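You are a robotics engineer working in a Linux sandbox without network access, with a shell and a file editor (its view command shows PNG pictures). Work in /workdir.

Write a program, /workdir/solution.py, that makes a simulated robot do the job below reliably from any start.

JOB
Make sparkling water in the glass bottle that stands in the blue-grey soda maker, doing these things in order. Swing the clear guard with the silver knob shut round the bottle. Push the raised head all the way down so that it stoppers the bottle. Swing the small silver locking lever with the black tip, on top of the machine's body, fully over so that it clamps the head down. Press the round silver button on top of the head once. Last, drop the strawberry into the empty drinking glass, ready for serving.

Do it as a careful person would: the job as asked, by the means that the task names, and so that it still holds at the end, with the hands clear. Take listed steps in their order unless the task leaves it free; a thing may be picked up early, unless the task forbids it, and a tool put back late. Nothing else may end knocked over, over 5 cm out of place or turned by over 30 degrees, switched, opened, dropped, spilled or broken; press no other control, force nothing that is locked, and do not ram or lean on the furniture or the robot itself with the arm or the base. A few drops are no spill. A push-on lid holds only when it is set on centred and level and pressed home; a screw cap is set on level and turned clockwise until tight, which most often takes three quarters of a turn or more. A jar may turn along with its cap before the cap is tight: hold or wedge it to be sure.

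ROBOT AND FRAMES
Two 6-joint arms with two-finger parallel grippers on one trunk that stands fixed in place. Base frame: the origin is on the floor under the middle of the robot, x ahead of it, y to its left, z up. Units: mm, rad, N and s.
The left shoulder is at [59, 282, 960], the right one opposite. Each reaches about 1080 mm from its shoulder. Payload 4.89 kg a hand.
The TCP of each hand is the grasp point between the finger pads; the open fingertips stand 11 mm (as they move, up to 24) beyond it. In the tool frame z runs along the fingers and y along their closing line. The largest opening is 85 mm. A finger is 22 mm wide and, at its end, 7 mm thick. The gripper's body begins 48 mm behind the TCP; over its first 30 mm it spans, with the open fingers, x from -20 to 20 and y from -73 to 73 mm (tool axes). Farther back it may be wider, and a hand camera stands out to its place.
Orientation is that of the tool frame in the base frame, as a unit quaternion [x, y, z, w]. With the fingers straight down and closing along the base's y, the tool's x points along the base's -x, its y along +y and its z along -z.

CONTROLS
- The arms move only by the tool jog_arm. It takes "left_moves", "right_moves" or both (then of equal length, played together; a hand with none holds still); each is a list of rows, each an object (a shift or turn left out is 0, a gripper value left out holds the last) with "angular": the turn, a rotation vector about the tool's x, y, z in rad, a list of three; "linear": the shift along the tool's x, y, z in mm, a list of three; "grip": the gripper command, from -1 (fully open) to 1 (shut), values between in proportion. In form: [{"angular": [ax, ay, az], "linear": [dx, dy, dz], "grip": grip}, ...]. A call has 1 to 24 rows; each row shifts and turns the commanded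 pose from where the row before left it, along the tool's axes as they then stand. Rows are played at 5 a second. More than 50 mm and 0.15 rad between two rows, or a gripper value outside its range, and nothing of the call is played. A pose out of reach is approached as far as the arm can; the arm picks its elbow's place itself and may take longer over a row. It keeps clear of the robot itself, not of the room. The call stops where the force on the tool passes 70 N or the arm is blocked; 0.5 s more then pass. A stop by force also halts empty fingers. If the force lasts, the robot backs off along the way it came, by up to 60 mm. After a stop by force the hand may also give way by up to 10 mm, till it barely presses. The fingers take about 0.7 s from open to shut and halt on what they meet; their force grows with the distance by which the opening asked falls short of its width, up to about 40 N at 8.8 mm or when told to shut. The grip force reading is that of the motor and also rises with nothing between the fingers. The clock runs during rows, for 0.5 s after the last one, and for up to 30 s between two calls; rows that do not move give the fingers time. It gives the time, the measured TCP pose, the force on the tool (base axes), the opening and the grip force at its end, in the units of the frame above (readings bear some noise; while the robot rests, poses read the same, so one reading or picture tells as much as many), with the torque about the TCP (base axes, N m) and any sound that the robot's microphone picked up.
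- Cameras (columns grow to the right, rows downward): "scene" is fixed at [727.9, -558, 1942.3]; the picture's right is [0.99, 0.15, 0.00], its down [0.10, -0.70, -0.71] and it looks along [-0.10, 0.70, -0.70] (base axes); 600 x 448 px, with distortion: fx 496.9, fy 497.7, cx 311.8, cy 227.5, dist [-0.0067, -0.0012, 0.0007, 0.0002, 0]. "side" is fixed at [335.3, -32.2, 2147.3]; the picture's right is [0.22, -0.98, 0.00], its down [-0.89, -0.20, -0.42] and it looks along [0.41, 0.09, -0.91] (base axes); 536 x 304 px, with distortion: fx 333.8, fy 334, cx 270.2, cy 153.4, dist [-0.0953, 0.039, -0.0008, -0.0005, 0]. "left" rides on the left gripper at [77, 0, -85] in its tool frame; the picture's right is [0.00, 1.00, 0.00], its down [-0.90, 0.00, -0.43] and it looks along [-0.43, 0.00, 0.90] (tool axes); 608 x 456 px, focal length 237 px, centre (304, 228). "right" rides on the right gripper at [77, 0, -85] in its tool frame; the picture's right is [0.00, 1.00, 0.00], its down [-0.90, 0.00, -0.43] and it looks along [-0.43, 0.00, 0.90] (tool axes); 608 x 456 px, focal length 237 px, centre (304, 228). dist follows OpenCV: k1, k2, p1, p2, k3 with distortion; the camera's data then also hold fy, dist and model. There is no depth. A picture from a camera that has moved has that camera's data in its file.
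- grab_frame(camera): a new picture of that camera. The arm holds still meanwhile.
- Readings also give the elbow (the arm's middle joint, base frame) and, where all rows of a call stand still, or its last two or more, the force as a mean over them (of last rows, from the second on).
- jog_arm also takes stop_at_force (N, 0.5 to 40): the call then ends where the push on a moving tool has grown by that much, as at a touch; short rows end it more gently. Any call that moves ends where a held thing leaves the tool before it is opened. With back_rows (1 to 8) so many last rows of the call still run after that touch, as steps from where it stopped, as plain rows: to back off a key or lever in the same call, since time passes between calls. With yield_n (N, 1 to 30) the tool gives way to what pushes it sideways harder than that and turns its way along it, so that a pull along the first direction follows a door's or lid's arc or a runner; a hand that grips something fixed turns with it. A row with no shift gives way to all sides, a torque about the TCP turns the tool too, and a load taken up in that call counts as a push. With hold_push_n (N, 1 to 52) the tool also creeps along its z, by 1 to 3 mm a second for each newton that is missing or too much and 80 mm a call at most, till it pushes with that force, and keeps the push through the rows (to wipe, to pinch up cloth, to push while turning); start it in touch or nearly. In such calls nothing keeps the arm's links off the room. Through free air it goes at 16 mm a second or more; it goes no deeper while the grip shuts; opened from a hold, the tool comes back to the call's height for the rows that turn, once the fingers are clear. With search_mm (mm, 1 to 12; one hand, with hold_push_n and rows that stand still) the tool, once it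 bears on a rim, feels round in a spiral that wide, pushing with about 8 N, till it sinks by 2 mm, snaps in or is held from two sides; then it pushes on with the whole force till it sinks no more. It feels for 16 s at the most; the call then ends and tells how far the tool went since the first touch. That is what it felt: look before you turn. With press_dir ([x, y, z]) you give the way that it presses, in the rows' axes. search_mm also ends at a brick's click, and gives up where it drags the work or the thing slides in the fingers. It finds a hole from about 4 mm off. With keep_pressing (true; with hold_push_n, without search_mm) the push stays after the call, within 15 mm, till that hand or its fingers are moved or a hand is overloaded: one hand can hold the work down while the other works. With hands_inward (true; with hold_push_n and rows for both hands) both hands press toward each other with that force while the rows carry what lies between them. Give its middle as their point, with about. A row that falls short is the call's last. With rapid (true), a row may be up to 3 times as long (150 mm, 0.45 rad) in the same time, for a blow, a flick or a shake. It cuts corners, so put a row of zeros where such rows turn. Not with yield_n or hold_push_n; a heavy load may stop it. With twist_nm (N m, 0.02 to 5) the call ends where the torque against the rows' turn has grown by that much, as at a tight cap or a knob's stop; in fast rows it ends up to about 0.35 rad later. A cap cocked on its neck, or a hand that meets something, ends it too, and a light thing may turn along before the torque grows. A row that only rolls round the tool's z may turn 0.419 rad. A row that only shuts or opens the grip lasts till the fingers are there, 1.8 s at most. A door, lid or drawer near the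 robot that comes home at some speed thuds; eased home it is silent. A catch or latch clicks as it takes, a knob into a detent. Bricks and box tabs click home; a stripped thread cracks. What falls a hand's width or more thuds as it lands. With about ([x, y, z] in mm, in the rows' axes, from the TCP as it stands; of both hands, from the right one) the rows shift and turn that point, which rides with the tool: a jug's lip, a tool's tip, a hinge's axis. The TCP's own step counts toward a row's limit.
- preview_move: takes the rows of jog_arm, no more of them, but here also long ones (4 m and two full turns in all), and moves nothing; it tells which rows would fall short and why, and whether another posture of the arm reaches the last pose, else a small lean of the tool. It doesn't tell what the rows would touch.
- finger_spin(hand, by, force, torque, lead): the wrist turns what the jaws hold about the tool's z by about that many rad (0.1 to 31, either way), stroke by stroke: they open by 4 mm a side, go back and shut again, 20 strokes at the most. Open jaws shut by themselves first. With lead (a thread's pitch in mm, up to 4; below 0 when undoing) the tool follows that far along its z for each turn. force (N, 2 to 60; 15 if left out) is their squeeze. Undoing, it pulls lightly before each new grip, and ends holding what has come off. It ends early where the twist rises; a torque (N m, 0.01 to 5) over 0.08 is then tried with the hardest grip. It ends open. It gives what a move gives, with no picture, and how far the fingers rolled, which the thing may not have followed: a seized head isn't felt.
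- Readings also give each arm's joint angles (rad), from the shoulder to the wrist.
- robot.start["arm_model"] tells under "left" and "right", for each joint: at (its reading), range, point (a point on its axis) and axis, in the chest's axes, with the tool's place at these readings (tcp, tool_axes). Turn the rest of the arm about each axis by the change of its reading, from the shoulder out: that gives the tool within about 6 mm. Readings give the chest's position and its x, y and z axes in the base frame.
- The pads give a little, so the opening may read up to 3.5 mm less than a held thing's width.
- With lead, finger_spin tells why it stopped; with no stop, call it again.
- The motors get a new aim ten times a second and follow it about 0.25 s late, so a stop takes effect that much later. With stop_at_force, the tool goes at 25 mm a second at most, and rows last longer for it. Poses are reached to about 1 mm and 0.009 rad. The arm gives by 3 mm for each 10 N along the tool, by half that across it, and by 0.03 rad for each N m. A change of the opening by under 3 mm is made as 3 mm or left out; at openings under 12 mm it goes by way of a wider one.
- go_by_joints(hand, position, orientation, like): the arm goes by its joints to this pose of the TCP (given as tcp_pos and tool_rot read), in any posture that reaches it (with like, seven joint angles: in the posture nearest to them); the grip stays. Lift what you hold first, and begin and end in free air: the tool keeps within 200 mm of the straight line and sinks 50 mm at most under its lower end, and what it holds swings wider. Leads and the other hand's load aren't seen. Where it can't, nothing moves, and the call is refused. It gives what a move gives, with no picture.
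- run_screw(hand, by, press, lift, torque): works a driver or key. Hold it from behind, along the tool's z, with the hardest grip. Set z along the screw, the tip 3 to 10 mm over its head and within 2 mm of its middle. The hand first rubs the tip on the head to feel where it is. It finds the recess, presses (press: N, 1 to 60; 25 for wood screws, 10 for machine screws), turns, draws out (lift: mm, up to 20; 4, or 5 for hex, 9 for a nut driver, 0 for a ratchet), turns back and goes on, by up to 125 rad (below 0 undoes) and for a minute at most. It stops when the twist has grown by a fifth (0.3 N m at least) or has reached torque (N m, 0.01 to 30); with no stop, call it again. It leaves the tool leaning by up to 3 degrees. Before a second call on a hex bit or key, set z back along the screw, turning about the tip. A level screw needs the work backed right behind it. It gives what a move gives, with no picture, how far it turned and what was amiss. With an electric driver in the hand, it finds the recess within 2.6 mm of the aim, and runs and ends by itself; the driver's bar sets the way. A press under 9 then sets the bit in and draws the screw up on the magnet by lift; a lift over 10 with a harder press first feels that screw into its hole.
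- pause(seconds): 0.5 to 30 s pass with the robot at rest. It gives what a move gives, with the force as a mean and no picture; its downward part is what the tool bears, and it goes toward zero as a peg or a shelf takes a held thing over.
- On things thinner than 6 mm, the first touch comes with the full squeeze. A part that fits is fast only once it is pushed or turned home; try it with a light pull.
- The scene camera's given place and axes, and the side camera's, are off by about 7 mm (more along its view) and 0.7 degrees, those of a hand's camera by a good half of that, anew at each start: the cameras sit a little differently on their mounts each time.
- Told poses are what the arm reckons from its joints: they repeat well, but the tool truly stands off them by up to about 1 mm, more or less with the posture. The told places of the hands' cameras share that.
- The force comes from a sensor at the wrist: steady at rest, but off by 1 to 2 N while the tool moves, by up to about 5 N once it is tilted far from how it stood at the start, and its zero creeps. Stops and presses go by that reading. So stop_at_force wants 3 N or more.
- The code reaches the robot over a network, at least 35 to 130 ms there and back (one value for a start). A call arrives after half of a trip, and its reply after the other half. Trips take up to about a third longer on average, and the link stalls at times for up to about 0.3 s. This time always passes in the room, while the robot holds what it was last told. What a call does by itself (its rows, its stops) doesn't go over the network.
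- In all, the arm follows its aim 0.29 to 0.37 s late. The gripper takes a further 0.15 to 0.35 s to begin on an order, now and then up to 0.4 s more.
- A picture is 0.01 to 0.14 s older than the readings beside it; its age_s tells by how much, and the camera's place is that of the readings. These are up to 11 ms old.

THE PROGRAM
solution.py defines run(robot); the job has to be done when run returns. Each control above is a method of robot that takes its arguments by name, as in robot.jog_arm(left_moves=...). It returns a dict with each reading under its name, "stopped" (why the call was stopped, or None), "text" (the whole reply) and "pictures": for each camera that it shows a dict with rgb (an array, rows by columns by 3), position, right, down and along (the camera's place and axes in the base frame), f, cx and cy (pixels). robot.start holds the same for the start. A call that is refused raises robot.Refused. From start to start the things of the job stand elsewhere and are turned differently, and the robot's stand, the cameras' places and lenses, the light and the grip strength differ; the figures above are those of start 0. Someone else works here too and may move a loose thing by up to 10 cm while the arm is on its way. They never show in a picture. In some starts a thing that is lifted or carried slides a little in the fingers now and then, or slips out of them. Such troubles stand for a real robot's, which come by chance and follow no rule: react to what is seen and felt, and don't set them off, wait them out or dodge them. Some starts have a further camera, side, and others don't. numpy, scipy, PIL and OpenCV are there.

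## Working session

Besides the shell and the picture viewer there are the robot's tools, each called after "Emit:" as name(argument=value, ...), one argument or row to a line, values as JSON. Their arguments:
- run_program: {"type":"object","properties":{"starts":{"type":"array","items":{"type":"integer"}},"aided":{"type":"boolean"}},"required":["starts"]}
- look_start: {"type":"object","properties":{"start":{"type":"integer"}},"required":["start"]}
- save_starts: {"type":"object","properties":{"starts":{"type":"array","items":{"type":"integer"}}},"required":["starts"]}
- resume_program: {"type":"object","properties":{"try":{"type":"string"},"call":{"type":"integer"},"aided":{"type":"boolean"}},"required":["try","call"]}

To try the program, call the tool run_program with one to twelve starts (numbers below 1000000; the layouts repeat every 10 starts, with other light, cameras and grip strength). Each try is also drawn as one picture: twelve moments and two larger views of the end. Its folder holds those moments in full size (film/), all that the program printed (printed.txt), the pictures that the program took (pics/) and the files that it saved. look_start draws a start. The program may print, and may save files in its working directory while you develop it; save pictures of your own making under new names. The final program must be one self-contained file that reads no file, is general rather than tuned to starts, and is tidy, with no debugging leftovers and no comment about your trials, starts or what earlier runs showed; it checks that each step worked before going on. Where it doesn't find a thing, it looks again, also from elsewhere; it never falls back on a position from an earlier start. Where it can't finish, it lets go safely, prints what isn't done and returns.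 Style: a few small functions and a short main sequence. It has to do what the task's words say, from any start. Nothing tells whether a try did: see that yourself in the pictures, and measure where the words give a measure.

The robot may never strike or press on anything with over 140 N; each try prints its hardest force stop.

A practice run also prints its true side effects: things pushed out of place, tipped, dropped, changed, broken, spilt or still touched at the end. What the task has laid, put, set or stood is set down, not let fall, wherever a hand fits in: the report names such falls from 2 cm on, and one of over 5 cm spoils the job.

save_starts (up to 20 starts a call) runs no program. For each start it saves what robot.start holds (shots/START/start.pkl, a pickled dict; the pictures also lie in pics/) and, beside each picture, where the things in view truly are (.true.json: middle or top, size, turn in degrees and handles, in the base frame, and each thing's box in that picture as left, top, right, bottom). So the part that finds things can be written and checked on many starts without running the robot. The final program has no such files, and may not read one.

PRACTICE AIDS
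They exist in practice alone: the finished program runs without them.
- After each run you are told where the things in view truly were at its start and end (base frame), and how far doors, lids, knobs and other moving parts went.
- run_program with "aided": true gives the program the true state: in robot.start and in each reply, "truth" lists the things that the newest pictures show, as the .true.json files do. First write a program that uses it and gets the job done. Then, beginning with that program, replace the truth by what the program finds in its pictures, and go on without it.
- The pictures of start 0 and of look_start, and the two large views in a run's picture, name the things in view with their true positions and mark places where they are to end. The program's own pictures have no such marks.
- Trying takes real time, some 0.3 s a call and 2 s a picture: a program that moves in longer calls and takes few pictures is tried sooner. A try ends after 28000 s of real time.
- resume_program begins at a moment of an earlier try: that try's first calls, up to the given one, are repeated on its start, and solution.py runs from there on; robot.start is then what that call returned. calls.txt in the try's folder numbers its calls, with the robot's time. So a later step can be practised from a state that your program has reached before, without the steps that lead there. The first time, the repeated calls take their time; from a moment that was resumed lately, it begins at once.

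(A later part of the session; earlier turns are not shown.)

Emit:
run_program(
  starts=[111110,222221,333332,444443,555554,666665,777776,888887,919198,828289],
  aided=false,
)

```text
start 111110: the program ran to its end; ended at 200 s after 126 calls; force stops 0; side effects: none; picture: runs/025_start111110/film.png
truly, at the start (base frame, mm): soda maker guard middle [713.0, 155.0, 1073.0], turned to 90.0 degrees (shut 0.0, open 120.0); soda maker head middle [781.0, 11.0, 1349.0], slid to 153.7 (shut 0.0, open 155.0); soda maker head lock middle [786.0, -88.0, 1231.0], turned to 90.0 degrees (shut 0.0, open 90.0); soda maker button middle [771.0, 21.0, 1377.0], slid to -0.0 (shut 0.0, open 2.0); strawberry middle [559.0, 24.0, 967.0], turned 152.0 degrees; juice glass middle [696.0, -120.0, 997.0], turned 71.0 degrees; cork middle [735.0, -255.0, 972.0], turned 135.0 degrees; carafe middle [778.0, 14.0, 1056.0], turned -135.0 degrees; soda maker middle [803.0, -11.0, 1186.0], turned -135.0 degrees; paper towel roll middle [469.0, 218.0, 789.0], turned 142.0 degrees
truly, at the end (base frame, mm): soda maker guard middle [728.0, 34.0, 1073.0], turned to 0.0 degrees (shut 0.0, open 120.0); soda maker head middle [781.0, 11.0, 1196.0], slid to 0.7 (shut 0.0, open 155.0); soda maker head lock middle [786.0, -53.0, 1231.0], turned to 0.0 degrees (shut 0.0, open 90.0); soda maker button middle [771.0, 21.0, 1224.0], slid to -0.0 (shut 0.0, open 2.0); strawberry middle [697.0, -126.0, 976.0], turned 136.0 degrees; juice glass middle [696.0, -119.0, 997.0], turned 71.0 degrees
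truly, parts that move: soda maker guard turns from 0 (shut) to 120 (open) degrees: 90 at the start, -0 to 90 on the way, 0 at the end; soda maker head slides from 0 (shut) to 155 (open) mm: 153.7 at the start, -0 to 153.7 on the way, 0.7 at the end; soda maker head lock turns from 0 (shut) to 90 (open) degrees: 90 at the start, -0 to 90 on the way, 0 at the end; soda maker button slides from 0 (shut) to 2 (open) mm: -0 at the start, -0 to 2.3 on the way, -0 at the end

start 222221: the program ran to its end; ended at 194 s after 118 calls; force stops 0; side effects: none; picture: runs/025_start222221/film.png
truly, at the start (base frame, mm): soda maker guard middle [677.0, 190.0, 1073.0], turned to 90.0 degrees (shut 0.0, open 120.0); soda maker head middle [745.0, 47.0, 1349.0], slid to 153.7 (shut 0.0, open 155.0); soda maker head lock middle [750.0, -53.0, 1231.0], turned to 90.0 degrees (shut 0.0, open 90.0); soda maker button middle [735.0, 57.0, 1377.0], slid to -0.0 (shut 0.0, open 2.0); strawberry middle [499.0, 74.0, 967.0], turned 79.0 degrees; juice glass middle [585.0, -45.0, 997.0], turned -169.0 degrees; cork middle [700.0, -219.0, 972.0], turned 135.0 degrees; carafe middle [742.0, 49.0, 1056.0], turned -135.0 degrees; soda maker middle [767.0, 25.0, 1186.0], turned -135.0 degrees; paper towel roll middle [433.0, 253.0, 789.0], turned 142.0 degrees
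truly, at the end (base frame, mm): soda maker guard middle [693.0, 70.0, 1073.0], turned to 0.0 degrees (shut 0.0, open 120.0); soda maker head middle [746.0, 47.0, 1196.0], slid to 0.7 (shut 0.0, open 155.0); soda maker head lock middle [750.0, -17.0, 1231.0], turned to 0.0 degrees (shut 0.0, open 90.0); soda maker button middle [736.0, 57.0, 1224.0], slid to -0.0 (shut 0.0, open 2.0); strawberry middle [591.0, -46.0, 976.0], turned 85.0 degrees; juice glass middle [585.0, -45.0, 997.0], turned -169.0 degrees
truly, parts that move: soda maker guard turns from 0 (shut) to 120 (open) degrees: 90 at the start, -0 to 90 on the way, 0 at the end; soda maker head slides from 0 (shut) to 155 (open) mm: 153.7 at the start, -0 to 153.7 on the way, 0.7 at the end; soda maker head lock turns from 0 (shut) to 90 (open) degrees: 90 at the start, -0 to 90 on the way, 0 at the end; soda maker button slides from 0 (shut) to 2 (open) mm: -0 at the start, -0 to 2.5 on the way, -0 at the end

start 333332: the program ran to its end; ended at 190 s after 119 calls; force stops 0; side effects: none; picture: runs/025_start333332/film.png
truly, at the start (base frame, mm): soda maker guard middle [642.0, 155.0, 1073.0], turned to 90.0 degrees (shut 0.0, open 120.0); soda maker head middle [710.0, 11.0, 1349.0], slid to 153.7 (shut 0.0, open 155.0); soda maker head lock middle [715.0, -88.0, 1231.0], turned to 90.0 degrees (shut 0.0, open 90.0); soda maker button middle [700.0, 21.0, 1377.0], slid to -0.0 (shut 0.0, open 2.0); strawberry middle [436.0, -3.0, 967.0], turned -173.0 degrees; juice glass middle [611.0, -92.0, 997.0], turned 65.0 degrees; cork middle [665.0, -255.0, 972.0], turned 135.0 degrees; carafe middle [707.0, 14.0, 1056.0], turned -135.0 degrees; soda maker middle [732.0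, -11.0, 1186.0], turned -135.0 degrees
truly, at the end (base frame, mm): soda maker guard middle [658.0, 35.0, 1073.0], turned to 0.0 degrees (shut 0.0, open 120.0); soda maker head middle [711.0, 12.0, 1196.0], slid to 0.7 (shut 0.0, open 155.0); soda maker head lock middle [715.0, -53.0, 1231.0], turned to 0.0 degrees (shut 0.0, open 90.0); soda maker button middle [701.0, 22.0, 1224.0], slid to -0.0 (shut 0.0, open 2.0); strawberry middle [607.0, -95.0, 979.0], turned 12.0 degrees; juice glass middle [611.0, -92.0, 997.0], turned 65.0 degrees
truly, parts that move: soda maker guard turns from 0 (shut) to 120 (open) degrees: 90 at the start, -0 to 90 on the way, 0 at the end; soda maker head slides from 0 (shut) to 155 (open) mm: 153.7 at the start, -0 to 153.7 on the way, 0.7 at the end; soda maker head lock turns from 0 (shut) to 90 (open) degrees: 90 at the start, -0 to 90 on the way, 0 at the end; soda maker button slides from 0 (shut) to 2 (open) mm: -0 at the start, -0 to 2.2 on the way, -0 at the end

start 444443: the program ran to its end; ended at 248 s after 150 calls; force stops 0; side effects: none; picture: runs/025_start444443/film.png
truly, at the start (base frame, mm): soda maker guard middle [642.0, 155.0, 1073.0], turned to 90.0 degrees (shut 0.0, open 120.0); soda maker head middle [710.0, 11.0, 1349.0], slid to 153.7 (shut 0.0, open 155.0); soda maker head lock middle [715.0, -88.0, 1231.0], turned to 90.0 degrees (shut 0.0, open 90.0); soda maker button middle [700.0, 21.0, 1377.0], slid to -0.0 (shut 0.0, open 2.0); strawberry middle [598.0, -21.0, 967.0], turned -74.0 degrees; juice glass middle [464.0, -23.0, 997.0], turned -60.0 degrees; cork middle [665.0, -255.0, 972.0], turned 135.0 degrees; carafe middle [707.0, 14.0, 1056.0], turned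 -135.0 degrees; soda maker middle [732.0, -11.0, 1186.0], turned -135.0 degrees
truly, at the end (base frame, mm): soda maker guard middle [658.0, 35.0, 1073.0], turned to 0.0 degrees (shut 0.0, open 120.0); soda maker head middle [711.0, 12.0, 1196.0], slid to 0.7 (shut 0.0, open 155.0); soda maker head lock middle [716.0, -53.0, 1231.0], turned to 0.0 degrees (shut 0.0, open 90.0); soda maker button middle [702.0, 22.0, 1224.0], slid to -0.0 (shut 0.0, open 2.0); strawberry middle [460.0, -25.0, 976.0], turned -65.0 degrees; juice glass middle [464.0, -23.0, 997.0], turned -60.0 degrees
truly, parts that move: soda maker guard turns from 0 (shut) to 120 (open) degrees: 90 at the start, 0 to 90.3 on the way, 0 at the end; soda maker head slides from 0 (shut) to 155 (open) mm: 153.7 at the start, -0 to 153.7 on the way, 0.7 at the end; soda maker head lock turns from 0 (shut) to 90 (open) degrees: 90 at the start, -0 to 90 on the way, 0 at the end; soda maker button slides from 0 (shut) to 2 (open) mm: -0 at the start, -0 to 2.3 on the way, -0 at the end

start 555554: the program ran to its end; ended at 199 s after 120 calls; force stops 0; side effects: none; picture: runs/025_start555554/film.png
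truly, at the start (base frame, mm): soda maker guard middle [748.0, 190.0, 1073.0], turned to 90.0 degrees (shut 0.0, open 120.0); soda maker head middle [816.0, 47.0, 1349.0], slid to 153.7 (shut 0.0, open 155.0); soda maker head lock middle [821.0, -53.0, 1231.0], turned to 90.0 degrees (shut 0.0, open 90.0); soda maker button middle [806.0, 57.0, 1377.0], slid to -0.0 (shut 0.0, open 2.0); strawberry middle [601.0, 71.0, 967.0], turned 106.0 degrees; juice glass middle [797.0, -114.0, 997.0], turned 87.0 degrees; cork middle [771.0, -219.0, 972.0], turned 135.0 degrees; carafe middle [813.0, 49.0, 1056.0], turned -135.0 degrees; paper towel roll middle [504.0, 253.0, 789.0], turned 142.0 degrees
truly, at the end (base frame, mm): soda maker guard middle [763.0, 69.0, 1073.0], turned to 0.0 degrees (shut 0.0, open 120.0); soda maker head middle [816.0, 47.0, 1196.0], slid to 0.7 (shut 0.0, open 155.0); soda maker head lock middle [821.0, -17.0, 1231.0], turned to 0.0 degrees (shut 0.0, open 90.0); soda maker button middle [806.0, 57.0, 1224.0], slid to -0.0 (shut 0.0, open 2.0); strawberry middle [800.0, -112.0, 976.0], turned 159.0 degrees; juice glass middle [797.0, -114.0, 997.0], turned 87.0 degrees
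truly, parts that move: soda maker guard turns from 0 (shut) to 120 (open) degrees: 90 at the start, 0 to 90 on the way, 0 at the end; soda maker head slides from 0 (shut) to 155 (open) mm: 153.7 at the start, -0 to 153.7 on the way, 0.7 at the end; soda maker head lock turns from 0 (shut) to 90 (open) degrees: 90 at the start, -0 to 90 on the way, 0 at the end; soda maker button slides from 0 (shut) to 2 (open) mm: -0 at the start, -0 to 2.1 on the way, -0 at the end

start 666665: the program ran to its end; ended at 226 s after 138 calls; force stops 0; side effects: none; picture: runs/025_start666665/film.png
truly, at the start (base frame, mm): soda maker guard middle [677.0, 120.0, 1073.0], turned to 90.0 degrees (shut 0.0, open 120.0); soda maker head middle [745.0, -24.0, 1349.0], slid to 153.7 (shut 0.0, open 155.0); soda maker head lock middle [750.0, -124.0, 1231.0], turned to 90.0 degrees (shut 0.0, open 90.0); soda maker button middle [735.0, -14.0, 1377.0], slid to -0.0 (shut 0.0, open 2.0); strawberry middle [608.0, 58.0, 967.0], turned 154.0 degrees; juice glass middle [684.0, -145.0, 997.0], turned -175.0 degrees; cork middle [700.0, -290.0, 972.0], turned 135.0 degrees; soda maker middle [767.0, -46.0, 1186.0], turned -135.0 degrees; carafe middle [742.0, -21.0, 1056.0], turned -135.0 degrees
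truly, at the end (base frame, mm): soda maker guard middle [692.0, -1.0, 1073.0], turned to 0.0 degrees (shut 0.0, open 120.0); soda maker head middle [746.0, -24.0, 1196.0], slid to 0.7 (shut 0.0, open 155.0); soda maker head lock middle [750.0, -88.0, 1231.0], turned to 0.0 degrees (shut 0.0, open 90.0); soda maker button middle [736.0, -14.0, 1224.0], slid to -0.0 (shut 0.0, open 2.0); strawberry middle [687.0, -151.0, 976.0], turned 167.0 degrees; juice glass middle [684.0, -145.0, 997.0], turned -175.0 degrees
truly, parts that move: soda maker guard turns from 0 (shut) to 120 (open) degrees: 90 at the start, -0 to 90 on the way, 0 at the end; soda maker head slides from 0 (shut) to 155 (open) mm: 153.7 at the start, -0 to 153.7 on the way, 0.7 at the end; soda maker head lock turns from 0 (shut) to 90 (open) degrees: 90 at the start, -0 to 90 on the way, 0 at the end; soda maker button slides from 0 (shut) to 2 (open) mm: -0 at the start, -0 to 2.3 on the way, -0 at the end

start 777776: the program ran to its end; ended at 251 s after 157 calls; force stops 0; side effects: none; picture: runs/025_start777776/film.png
truly, at the start (base frame, mm): soda maker guard middle [607.0, 190.0, 1073.0], turned to 90.0 degrees (shut 0.0, open 120.0); soda maker head middle [675.0, 47.0, 1349.0], slid to 153.7 (shut 0.0, open 155.0); soda maker head lock middle [679.0, -53.0, 1231.0], turned to 90.0 degrees (shut 0.0, open 90.0); soda maker button middle [665.0, 57.0, 1377.0], slid to -0.0 (shut 0.0, open 2.0); strawberry middle [521.0, 169.0, 967.0], turned -166.0 degrees; juice glass middle [695.0, -145.0, 997.0], turned -27.0 degrees; cork middle [629.0, -219.0, 972.0], turned 135.0 degrees; carafe middle [672.0, 49.0, 1056.0], turned -135.0 degrees; soda maker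 middle [697.0, 25.0, 1186.0], turned -135.0 degrees
truly, at the end (base frame, mm): soda maker guard middle [621.0, 69.0, 1073.0], turned to 0.0 degrees (shut 0.0, open 120.0); soda maker head middle [675.0, 47.0, 1196.0], slid to 0.7 (shut 0.0, open 155.0); soda maker head lock middle [679.0, -17.0, 1231.0], turned to 0.0 degrees (shut 0.0, open 90.0); soda maker button middle [665.0, 57.0, 1224.0], slid to -0.0 (shut 0.0, open 2.0); strawberry middle [700.0, -149.0, 976.0], turned -176.0 degrees; juice glass middle [695.0, -145.0, 997.0], turned -27.0 degrees
truly, parts that move: soda maker guard turns from 0 (shut) to 120 (open) degrees: 90 at the start, -0 to 90 on the way, 0 at the end; soda maker head slides from 0 (shut) to 155 (open) mm: 153.7 at the start, -0 to 153.7 on the way, 0.7 at the end; soda maker head lock turns from 0 (shut) to 90 (open) degrees: 90 at the start, -0 to 90 on the way, 0 at the end; soda maker button slides from 0 (shut) to 2 (open) mm: -0 at the start, -0 to 2.4 on the way, -0 at the end

start 888887: the program ran to its end; ended at 198 s after 117 calls; force stops 0; side effects: none; picture: runs/025_start888887/film.png
truly, at the start (base frame, mm): soda maker guard middle [677.0, 120.0, 1073.0], turned to 90.0 degrees (shut 0.0, open 120.0); soda maker head middle [745.0, -24.0, 1349.0], slid to 153.7 (shut 0.0, open 155.0); soda maker head lock middle [750.0, -124.0, 1231.0], turned to 90.0 degrees (shut 0.0, open 90.0); soda maker button middle [735.0, -14.0, 1377.0], slid to -0.0 (shut 0.0, open 2.0); strawberry middle [556.0, -153.0, 967.0], turned -118.0 degrees; juice glass middle [502.0, -57.0, 997.0], turned -126.0 degrees; cork middle [700.0, -290.0, 972.0], turned 135.0 degrees; soda maker middle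 [767.0, -46.0, 1186.0], turned -135.0 degrees; carafe middle [742.0, -21.0, 1056.0], turned -135.0 degrees
truly, at the end (base frame, mm): soda maker guard middle [692.0, -1.0, 1073.0], turned to 0.0 degrees (shut 0.0, open 120.0); soda maker head middle [745.0, -24.0, 1196.0], slid to 0.7 (shut 0.0, open 155.0); soda maker head lock middle [750.0, -88.0, 1231.0], turned to 0.0 degrees (shut 0.0, open 90.0); soda maker button middle [735.0, -14.0, 1224.0], slid to -0.0 (shut 0.0, open 2.0); strawberry middle [498.0, -55.0, 976.0], turned -119.0 degrees; juice glass middle [502.0, -57.0, 997.0], turned -126.0 degrees
truly, parts that move: soda maker guard turns from 0 (shut) to 120 (open) degrees: 90 at the start, -0 to 90 on the way, 0 at the end; soda maker head slides from 0 (shut) to 155 (open) mm: 153.7 at the start, -0 to 153.7 on the way, 0.7 at the end; soda maker head lock turns from 0 (shut) to 90 (open) degrees: 90 at the start, -0 to 90 on the way, 0 at the end; soda maker button slides from 0 (shut) to 2 (open) mm: -0 at the start, -0 to 2.3 on the way, -0 at the end

start 919198: the program ran to its end; ended at 204 s after 118 calls; force stops 0; side effects: none; picture: runs/025_start919198/film.png
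truly, at the start (base frame, mm): soda maker guard middle [677.0, 120.0, 1073.0], turned to 90.0 degrees (shut 0.0, open 120.0); soda maker head middle [745.0, -24.0, 1349.0], slid to 153.7 (shut 0.0, open 155.0); soda maker head lock middle [750.0, -124.0, 1231.0], turned to 90.0 degrees (shut 0.0, open 90.0); soda maker button middle [735.0, -14.0, 1377.0], slid to -0.0 (shut 0.0, open 2.0); strawberry middle [441.0, 37.0, 967.0], turned 123.0 degrees; juice glass middle [748.0, -218.0, 997.0], turned 60.0 degrees; cork middle [700.0, -290.0, 972.0], turned 135.0 degrees; soda maker middle [767.0, -46.0, 1186.0], turned -135.0 degrees; carafe middle [742.0, -21.0, 1056.0], turned -135.0 degrees
truly, at the end (base frame, mm): soda maker guard middle [694.0, -1.0, 1073.0], turned to 0.0 degrees (shut 0.0, open 120.0); soda maker head middle [747.0, -24.0, 1196.0], slid to 0.7 (shut 0.0, open 155.0); soda maker head lock middle [751.0, -88.0, 1231.0], turned to 0.0 degrees (shut 0.0, open 90.0); soda maker button middle [737.0, -14.0, 1224.0], slid to -0.0 (shut 0.0, open 2.0); strawberry middle [747.0, -219.0, 976.0], turned -173.0 degrees; juice glass middle [748.0, -218.0, 997.0], turned 60.0 degrees
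truly, parts that move: soda maker guard turns from 0 (shut) to 120 (open) degrees: 90 at the start, -0 to 90 on the way, 0 at the end; soda maker head slides from 0 (shut) to 155 (open) mm: 153.7 at the start, -0 to 153.7 on the way, 0.7 at the end; soda maker head lock turns from 0 (shut) to 90 (open) degrees: 90 at the start, -0 to 90 on the way, 0 at the end; soda maker button slides from 0 (shut) to 2 (open) mm: -0 at the start, -0 to 2.3 on the way, -0 at the end

start 828289: the program ran to its end; ended at 189 s after 119 calls; force stops 0; side effects: none; picture: runs/025_start828289/film.png
truly, at the start (base frame, mm): soda maker guard middle [677.0, 120.0, 1073.0], turned to 90.0 degrees (shut 0.0, open 120.0); soda maker head middle [745.0, -24.0, 1349.0], slid to 153.7 (shut 0.0, open 155.0); soda maker head lock middle [750.0, -124.0, 1231.0], turned to 90.0 degrees (shut 0.0, open 90.0); soda maker button middle [735.0, -14.0, 1377.0], slid to -0.0 (shut 0.0, open 2.0); strawberry middle [570.0, 28.0, 967.0], turned -80.0 degrees; juice glass middle [614.0, -179.0, 997.0], turned -146.0 degrees; cork middle [700.0, -290.0, 972.0], turned 135.0 degrees; soda maker middle [767.0, -46.0, 1186.0], turned -135.0 degrees; carafe middle [742.0, -21.0, 1056.0], turned -135.0 degrees
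truly, at the end (base frame, mm): soda maker guard middle [692.0, -1.0, 1073.0], turned to 0.0 degrees (shut 0.0, open 120.0); soda maker head middle [745.0, -24.0, 1196.0], slid to 0.7 (shut 0.0, open 155.0); soda maker head lock middle [750.0, -88.0, 1231.0], turned to 0.0 degrees (shut 0.0, open 90.0); soda maker button middle [735.0, -14.0, 1224.0], slid to -0.0 (shut 0.0, open 2.0); strawberry middle [610.0, -181.0, 976.0], turned -54.0 degrees; juice glass middle [615.0, -179.0, 997.0], turned -146.0 degrees
truly, parts that move: soda maker guard turns from 0 (shut) to 120 (open) degrees: 90 at the start, 0 to 90 on the way, 0 at the end; soda maker head slides from 0 (shut) to 155 (open) mm: 153.7 at the start, -0 to 153.7 on the way, 0.7 at the end; soda maker head lock turns from 0 (shut) to 90 (open) degrees: 90 at the start, -0 to 90 on the way, 0 at the end; soda maker button slides from 0 (shut) to 2 (open) mm: -0 at the start, -0 to 2.2 on the way, -0 at the end
```

```bash
cd /workdir && for d in runs/025_*; do echo "== $d: printed $(wc -c < $d/printed.txt) bytes"; cat $d/printed.txt; done; ls runs/025_start444443; head -c 1500 runs/025_start444443/calls.txt; echo; grep -il -E "thud|slip|left the|leaves" runs/025_*/*.txt runs/024_*/*.txt
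```

```text
== runs/025_start111110: printed 0 bytes
== runs/025_start222221: printed 0 bytes
== runs/025_start333332: printed 0 bytes
== runs/025_start444443: printed 0 bytes
== runs/025_start555554: printed 0 bytes
== runs/025_start666665: printed 0 bytes
== runs/025_start777776: printed 0 bytes
== runs/025_start828289: printed 0 bytes
== runs/025_start888887: printed 0 bytes
== runs/025_start919198: printed 0 bytes
calls.txt
film
film.png
pics
printed.txt
solution.py
1 3.5 s jog_arm
2 7.2 s jog_arm
3 7.2 s grab_frame
4 7.3 s grab_frame
5 7.4 s grab_frame
6 7.5 s grab_frame
7 13.6 s jog_arm
8 13.7 s grab_frame
9 19.3 s jog_arm
10 19.4 s grab_frame
11 22.1 s jog_arm
12 27.3 s jog_arm
13 27.3 s grab_frame
14 32.9 s jog_arm
15 33.0 s grab_frame
16 35.3 s jog_arm
17 35.4 s grab_frame
18 35.5 s grab_frame
19 35.5 s grab_frame
20 35.6 s grab_frame
21 40.4 s jog_arm
22 46.4 s jog_arm
23 48.7 s jog_arm
24 48.8 s grab_frame
25 48.8 s grab_frame
26 48.9 s grab_frame
27 49.0 s grab_frame
28 52.4 s jog_arm
29 58.3 s jog_arm
30 60.6 s jog_arm
31 65.0 s jog_arm
32 65.1 s grab_frame
33 65.2 s grab_frame
34 65.2 s grab_frame
35 65.3 s grab_frame
36 69.0 s jog_arm
37 71.5 s jog_arm
38 73.7 s jog_arm
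39 75.6 s jog_arm
40 77.1 s jog_arm
41 79.0 s jog_arm
42 80.7 s jog_arm
43 82.9 s jog_arm
44 84.4 s jog_arm
45 85.9 s jog_arm
46 86.0 s grab_frame
47 86.1 s grab_frame
48 86.2 s grab_frame
49 86.2 s grab_frame
50 89.8 s jog_arm
51 94.1 s jog_arm
52 99.7 s jog_arm
53 101.6 s jog_arm
54 101.7 s grab_frame
55 101.7 s grab_frame
56 101.8 s grab_frame
57 101.9 s grab_frame
58 107.0 s jog_arm
59 108.5 s jog_arm
60 114.1 s jog_arm
61 119.0 s jog_arm
62 120.7 s jog_arm
63 122.2 s jog_arm
64 123.7 s jog_arm
65 123.9 s grab_frame
66 124.0 s grab_frame
67 124.2 s grab_frame
68 124.3 s grab_frame
69 131.1 s jog_arm
70 131.1 s grab_frame
71 131.2 s grab_frame
72 131.3 s grab_frame
73 131.4 s grab_frame
74 134.5 s jog_arm
75 138.4 s jog_arm
76 138.5 s grab_frame
77 138.6 s g
```

View /workdir/runs/025_start777776/film.png

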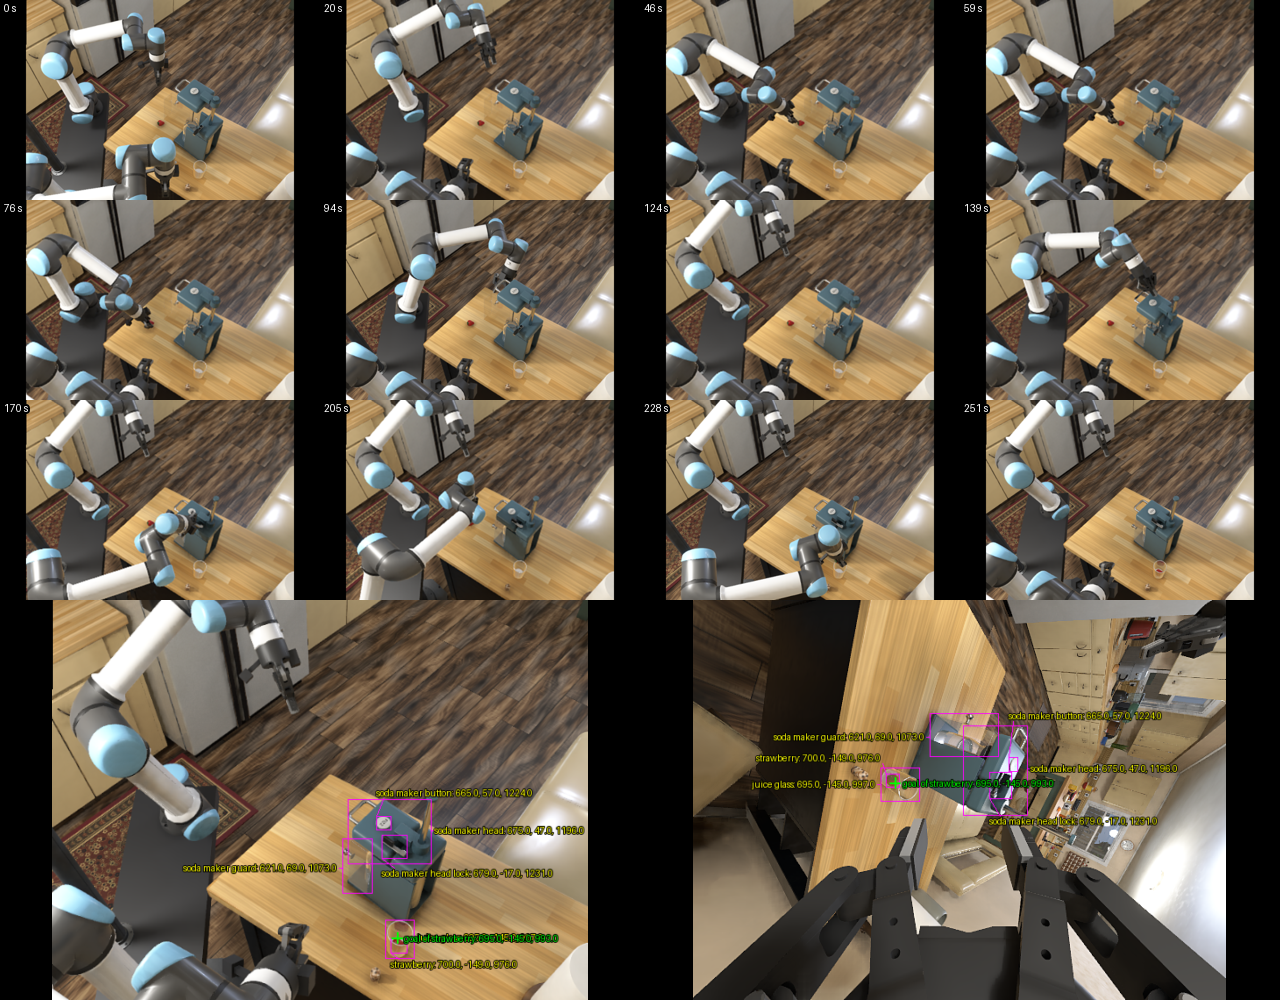

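```bash
cd /workdir && for d in runs/025_*; do echo "== $d"; awk '{printf "%s", ($4=="jog_arm"?"j":($4=="grab_frame"?".":"?"))}' $d/calls.txt; echo; done; ls runs/025_start444443/pics | head -100 | tr '\n' ' '; sed -n 95,150p runs/025_start444443/calls.txt | tr '\n' ';'
```

```text
== runs/025_start111110
jj....j.j.jj.j.j....jjj....jjjjjjj....j....jj....jjjjjjj....jjjjjj....jjj....jj....jjj....jj....jjjjjj....jj....jj....j.....jj
== runs/025_start222221
jj....j.j.jj.j.j....jjj....jjjjjjj....j....jj....jjjjjjj....jjjjjj....jjj....jj....jj....jjjjjj....jj....jj....j.....j
== runs/025_start333332
jj....j.j.jj.j.j....jjj....jjjjjjj....j....jj....jjjjjjj....jjjjjj....jjj....jj....jj....jjjjjj....jj....jj....j.....jj
== runs/025_start444443
jj....j.j.jj.j.j....jjj....jjjj....jjjjjjjjjj....jjjj....jjjjjjj....j....jj....jjjjjjj....jjjjjj....jjj....jj....jjj....jjjjjj....jj....jj....j.....jj
== runs/025_start555554
jj....j.j.jj.j.j....jjj....jjjjjjj....j....jj....jjjjjjj....jjjjjj....jjj....jj....jjj....jjjjjj....jj....jj....j.....jj
== runs/025_start666665
jj....j.j.jj.j.j....jj....jjjjjjjjjj....jjj....jjjjjjj....j....jj....jjjjjjj....jjjjjj....jjj....j....jj....jjjjjj....jj....jj....j.....jj
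== runs/025_start777776
jj....j.j.jj.j.j....jj....jj....jj....jjjjjjjjjj....jjj....jjjjjjj....j....jj....jjjjjjj....jjjjjj....jjj....jj....jjj....jj....jjjjjj....jj....jj....j.....j
== runs/025_start828289
jj....j.j.jj.j.j....jjj....jjjjjjj....j....jj....jjjjjjj....jjjjjj....jjj....j....jjj....jjjjjj....jj....jj....j.....jj
== runs/025_start888887
jj....j.j.jj.j.j....jjj....jjjjjjj....j....jj....jjjjjjj....jjjjjj....jjj....j....jj....jjjjjj....jj....jj....j.....j
== runs/025_start919198
jj....j.j.jj.j.j....jjj....jjjjjjj....j....jj....jjjjjjj....jjjjjj....jjj....j....jjj....jjjjjj....jj....jj....j.....j
000_left.json 000_left.png 000_right.json 000_right.png 000_scene.json 000_scene.png 000_side.json 000_side.png 004_scene.json 004_scene.png 005_right.json 005_right.png 006_left.json 006_left.png 007_side.json 007_side.png 010_left.json 010_left.png 013_left.json 013_left.png 017_right.json 017_right.png 020_right.json 020_right.png 022_scene.json 022_scene.png 023_right.json 023_right.png 024_left.json 024_left.png 025_side.json 025_side.png 030_scene.json 030_scene.png 031_right.json 031_right.png 032_left.json 032_left.png 033_side.json 033_side.png 040_scene.json 040_scene.png 041_right.json 041_right.png 042_left.json 042_left.png 043_side.json 043_side.png 057_scene.json 057_scene.png 058_right.json 058_right.png 059_left.json 059_left.png 060_side.json 060_side.png 067_scene.json 067_scene.png 068_right.json 068_right.png 069_left.json 069_left.png 070_side.json 070_side.png 081_scene.json 081_scene.png 082_right.json 082_right.png 083_left.json 083_left.png 084_side.json 084_side.png 087_scene.json 087_scene.png 088_right.json 088_right.png 089_left.json 089_left.png 090_side.json 090_side.png 094_scene.json 094_scene.png 095_right.json 095_right.png 096_left.json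 096_left.png 097_side.json 097_side.png 107_scene.json 107_scene.png 108_right.json 108_right.png 109_left.json 109_left.png 110_side.json 110_side.png 118_scene.json 118_scene.png 119_right.json 119_right.png 95 180.9 s jog_arm;96 182.5 s jog_arm;97 182.6 s grab_frame;98 182.7 s grab_frame;99 182.8 s grab_frame;100 182.8 s grab_frame;101 186.0 s jog_arm;102 189.7 s jog_arm;103 191.2 s jog_arm;104 191.3 s grab_frame;105 191.4 s grab_frame;106 191.5 s grab_frame;107 191.6 s grab_frame;108 198.5 s jog_arm;109 199.6 s jog_arm;110 199.7 s grab_frame;111 199.8 s grab_frame;112 199.8 s grab_frame;113 199.9 s grab_frame;114 202.8 s jog_arm;115 208.3 s jog_arm;116 210.7 s jog_arm;117 210.7 s grab_frame;118 210.8 s grab_frame;119 210.9 s grab_frame;120 211.0 s grab_frame;121 214.5 s jog_arm;122 217.1 s jog_arm;123 218.6 s jog_arm;124 220.5 s jog_arm;125 222.0 s jog_arm;126 223.6 s jog_arm;127 223.6 s grab_frame;128 223.7 s grab_frame;129 223.8 s grab_frame;130 223.9 s grab_frame;131 227.1 s jog_arm;132 229.6 s jog_arm;133 229.7 s grab_frame;134 229.8 s grab_frame;135 229.9 s grab_frame;136 229.9 s grab_frame;137 233.2 s jog_arm;138 234.7 s jog_arm;139 234.8 s grab_frame;140 234.9 s grab_frame;141 234.9 s grab_frame;142 235.0 s grab_frame;143 238.2 s jog_arm;144 238.2 s grab_frame;145 238.3 s grab_frame;146 238.4 s grab_frame;147 238.5 s grab_frame;148 240.0 s grab_frame;149 245.6 s jog_arm;150 247.9 s jog_arm;
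```

View /workdir/runs/025_start444443/film.png

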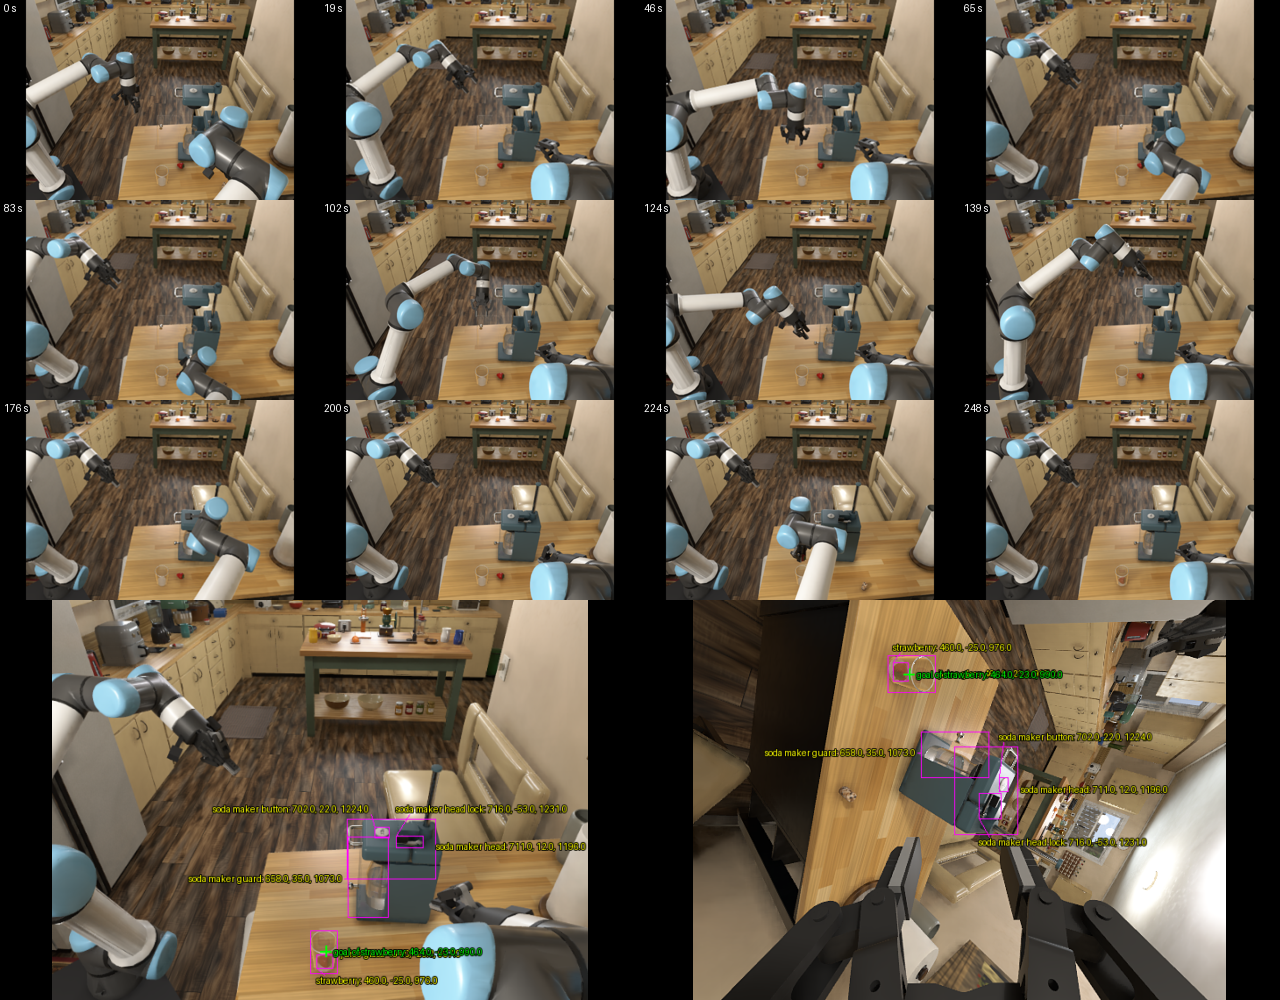

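View /workdir/runs/025_start666665/film.png

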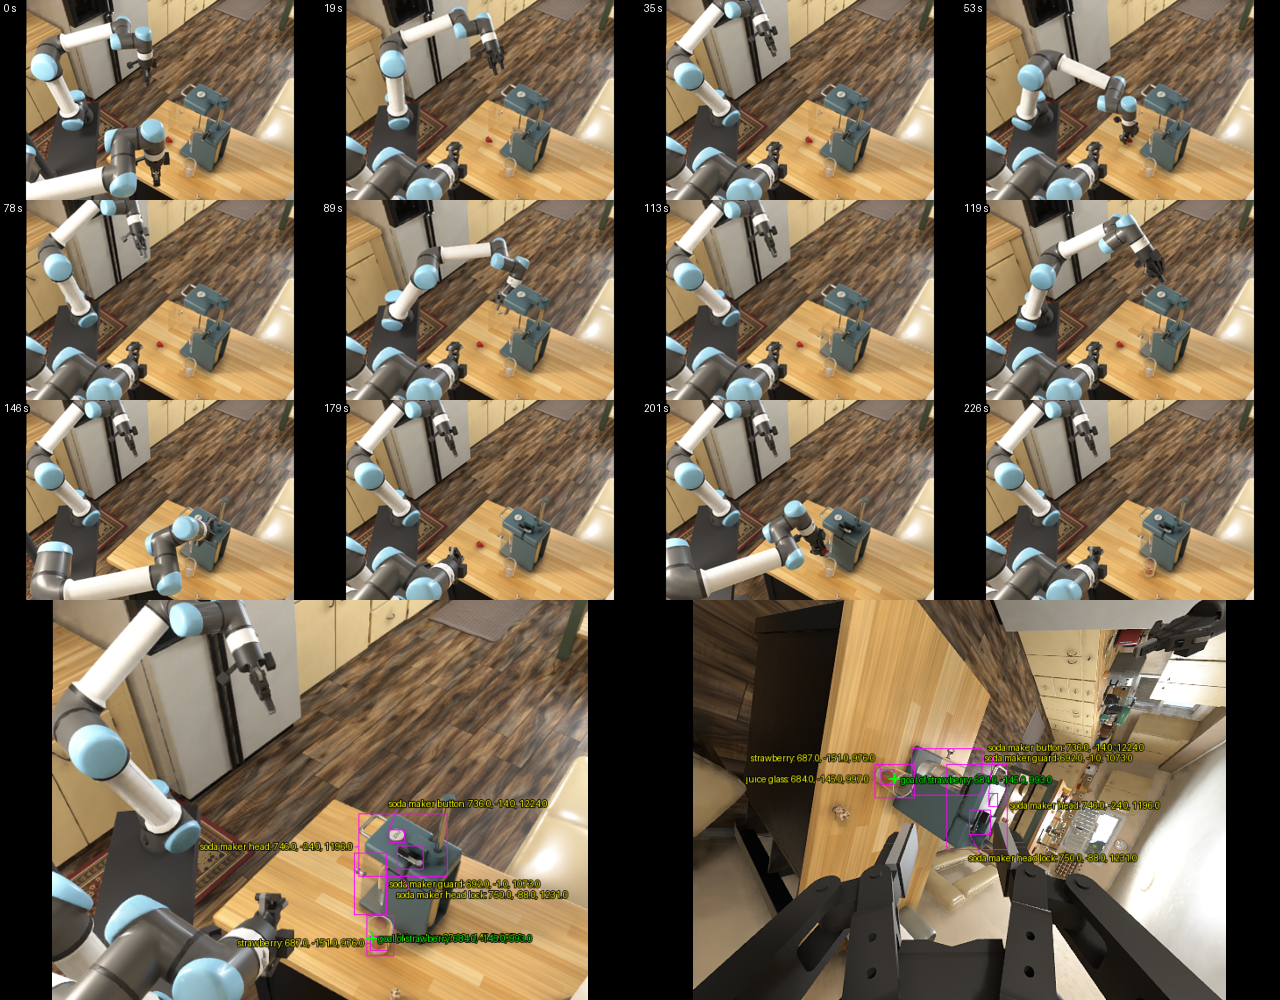

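```bash
cd /workdir && cmp solution.py runs/025_start444443/solution.py && echo identical && grep -nE "^import|^from" solution.py
```

```text
identical
7:from itertools import product
9:import cv2
10:import numpy as np
11:from scipy import ndimage, optimize
12:from scipy.spatial.transform import Rotation
```

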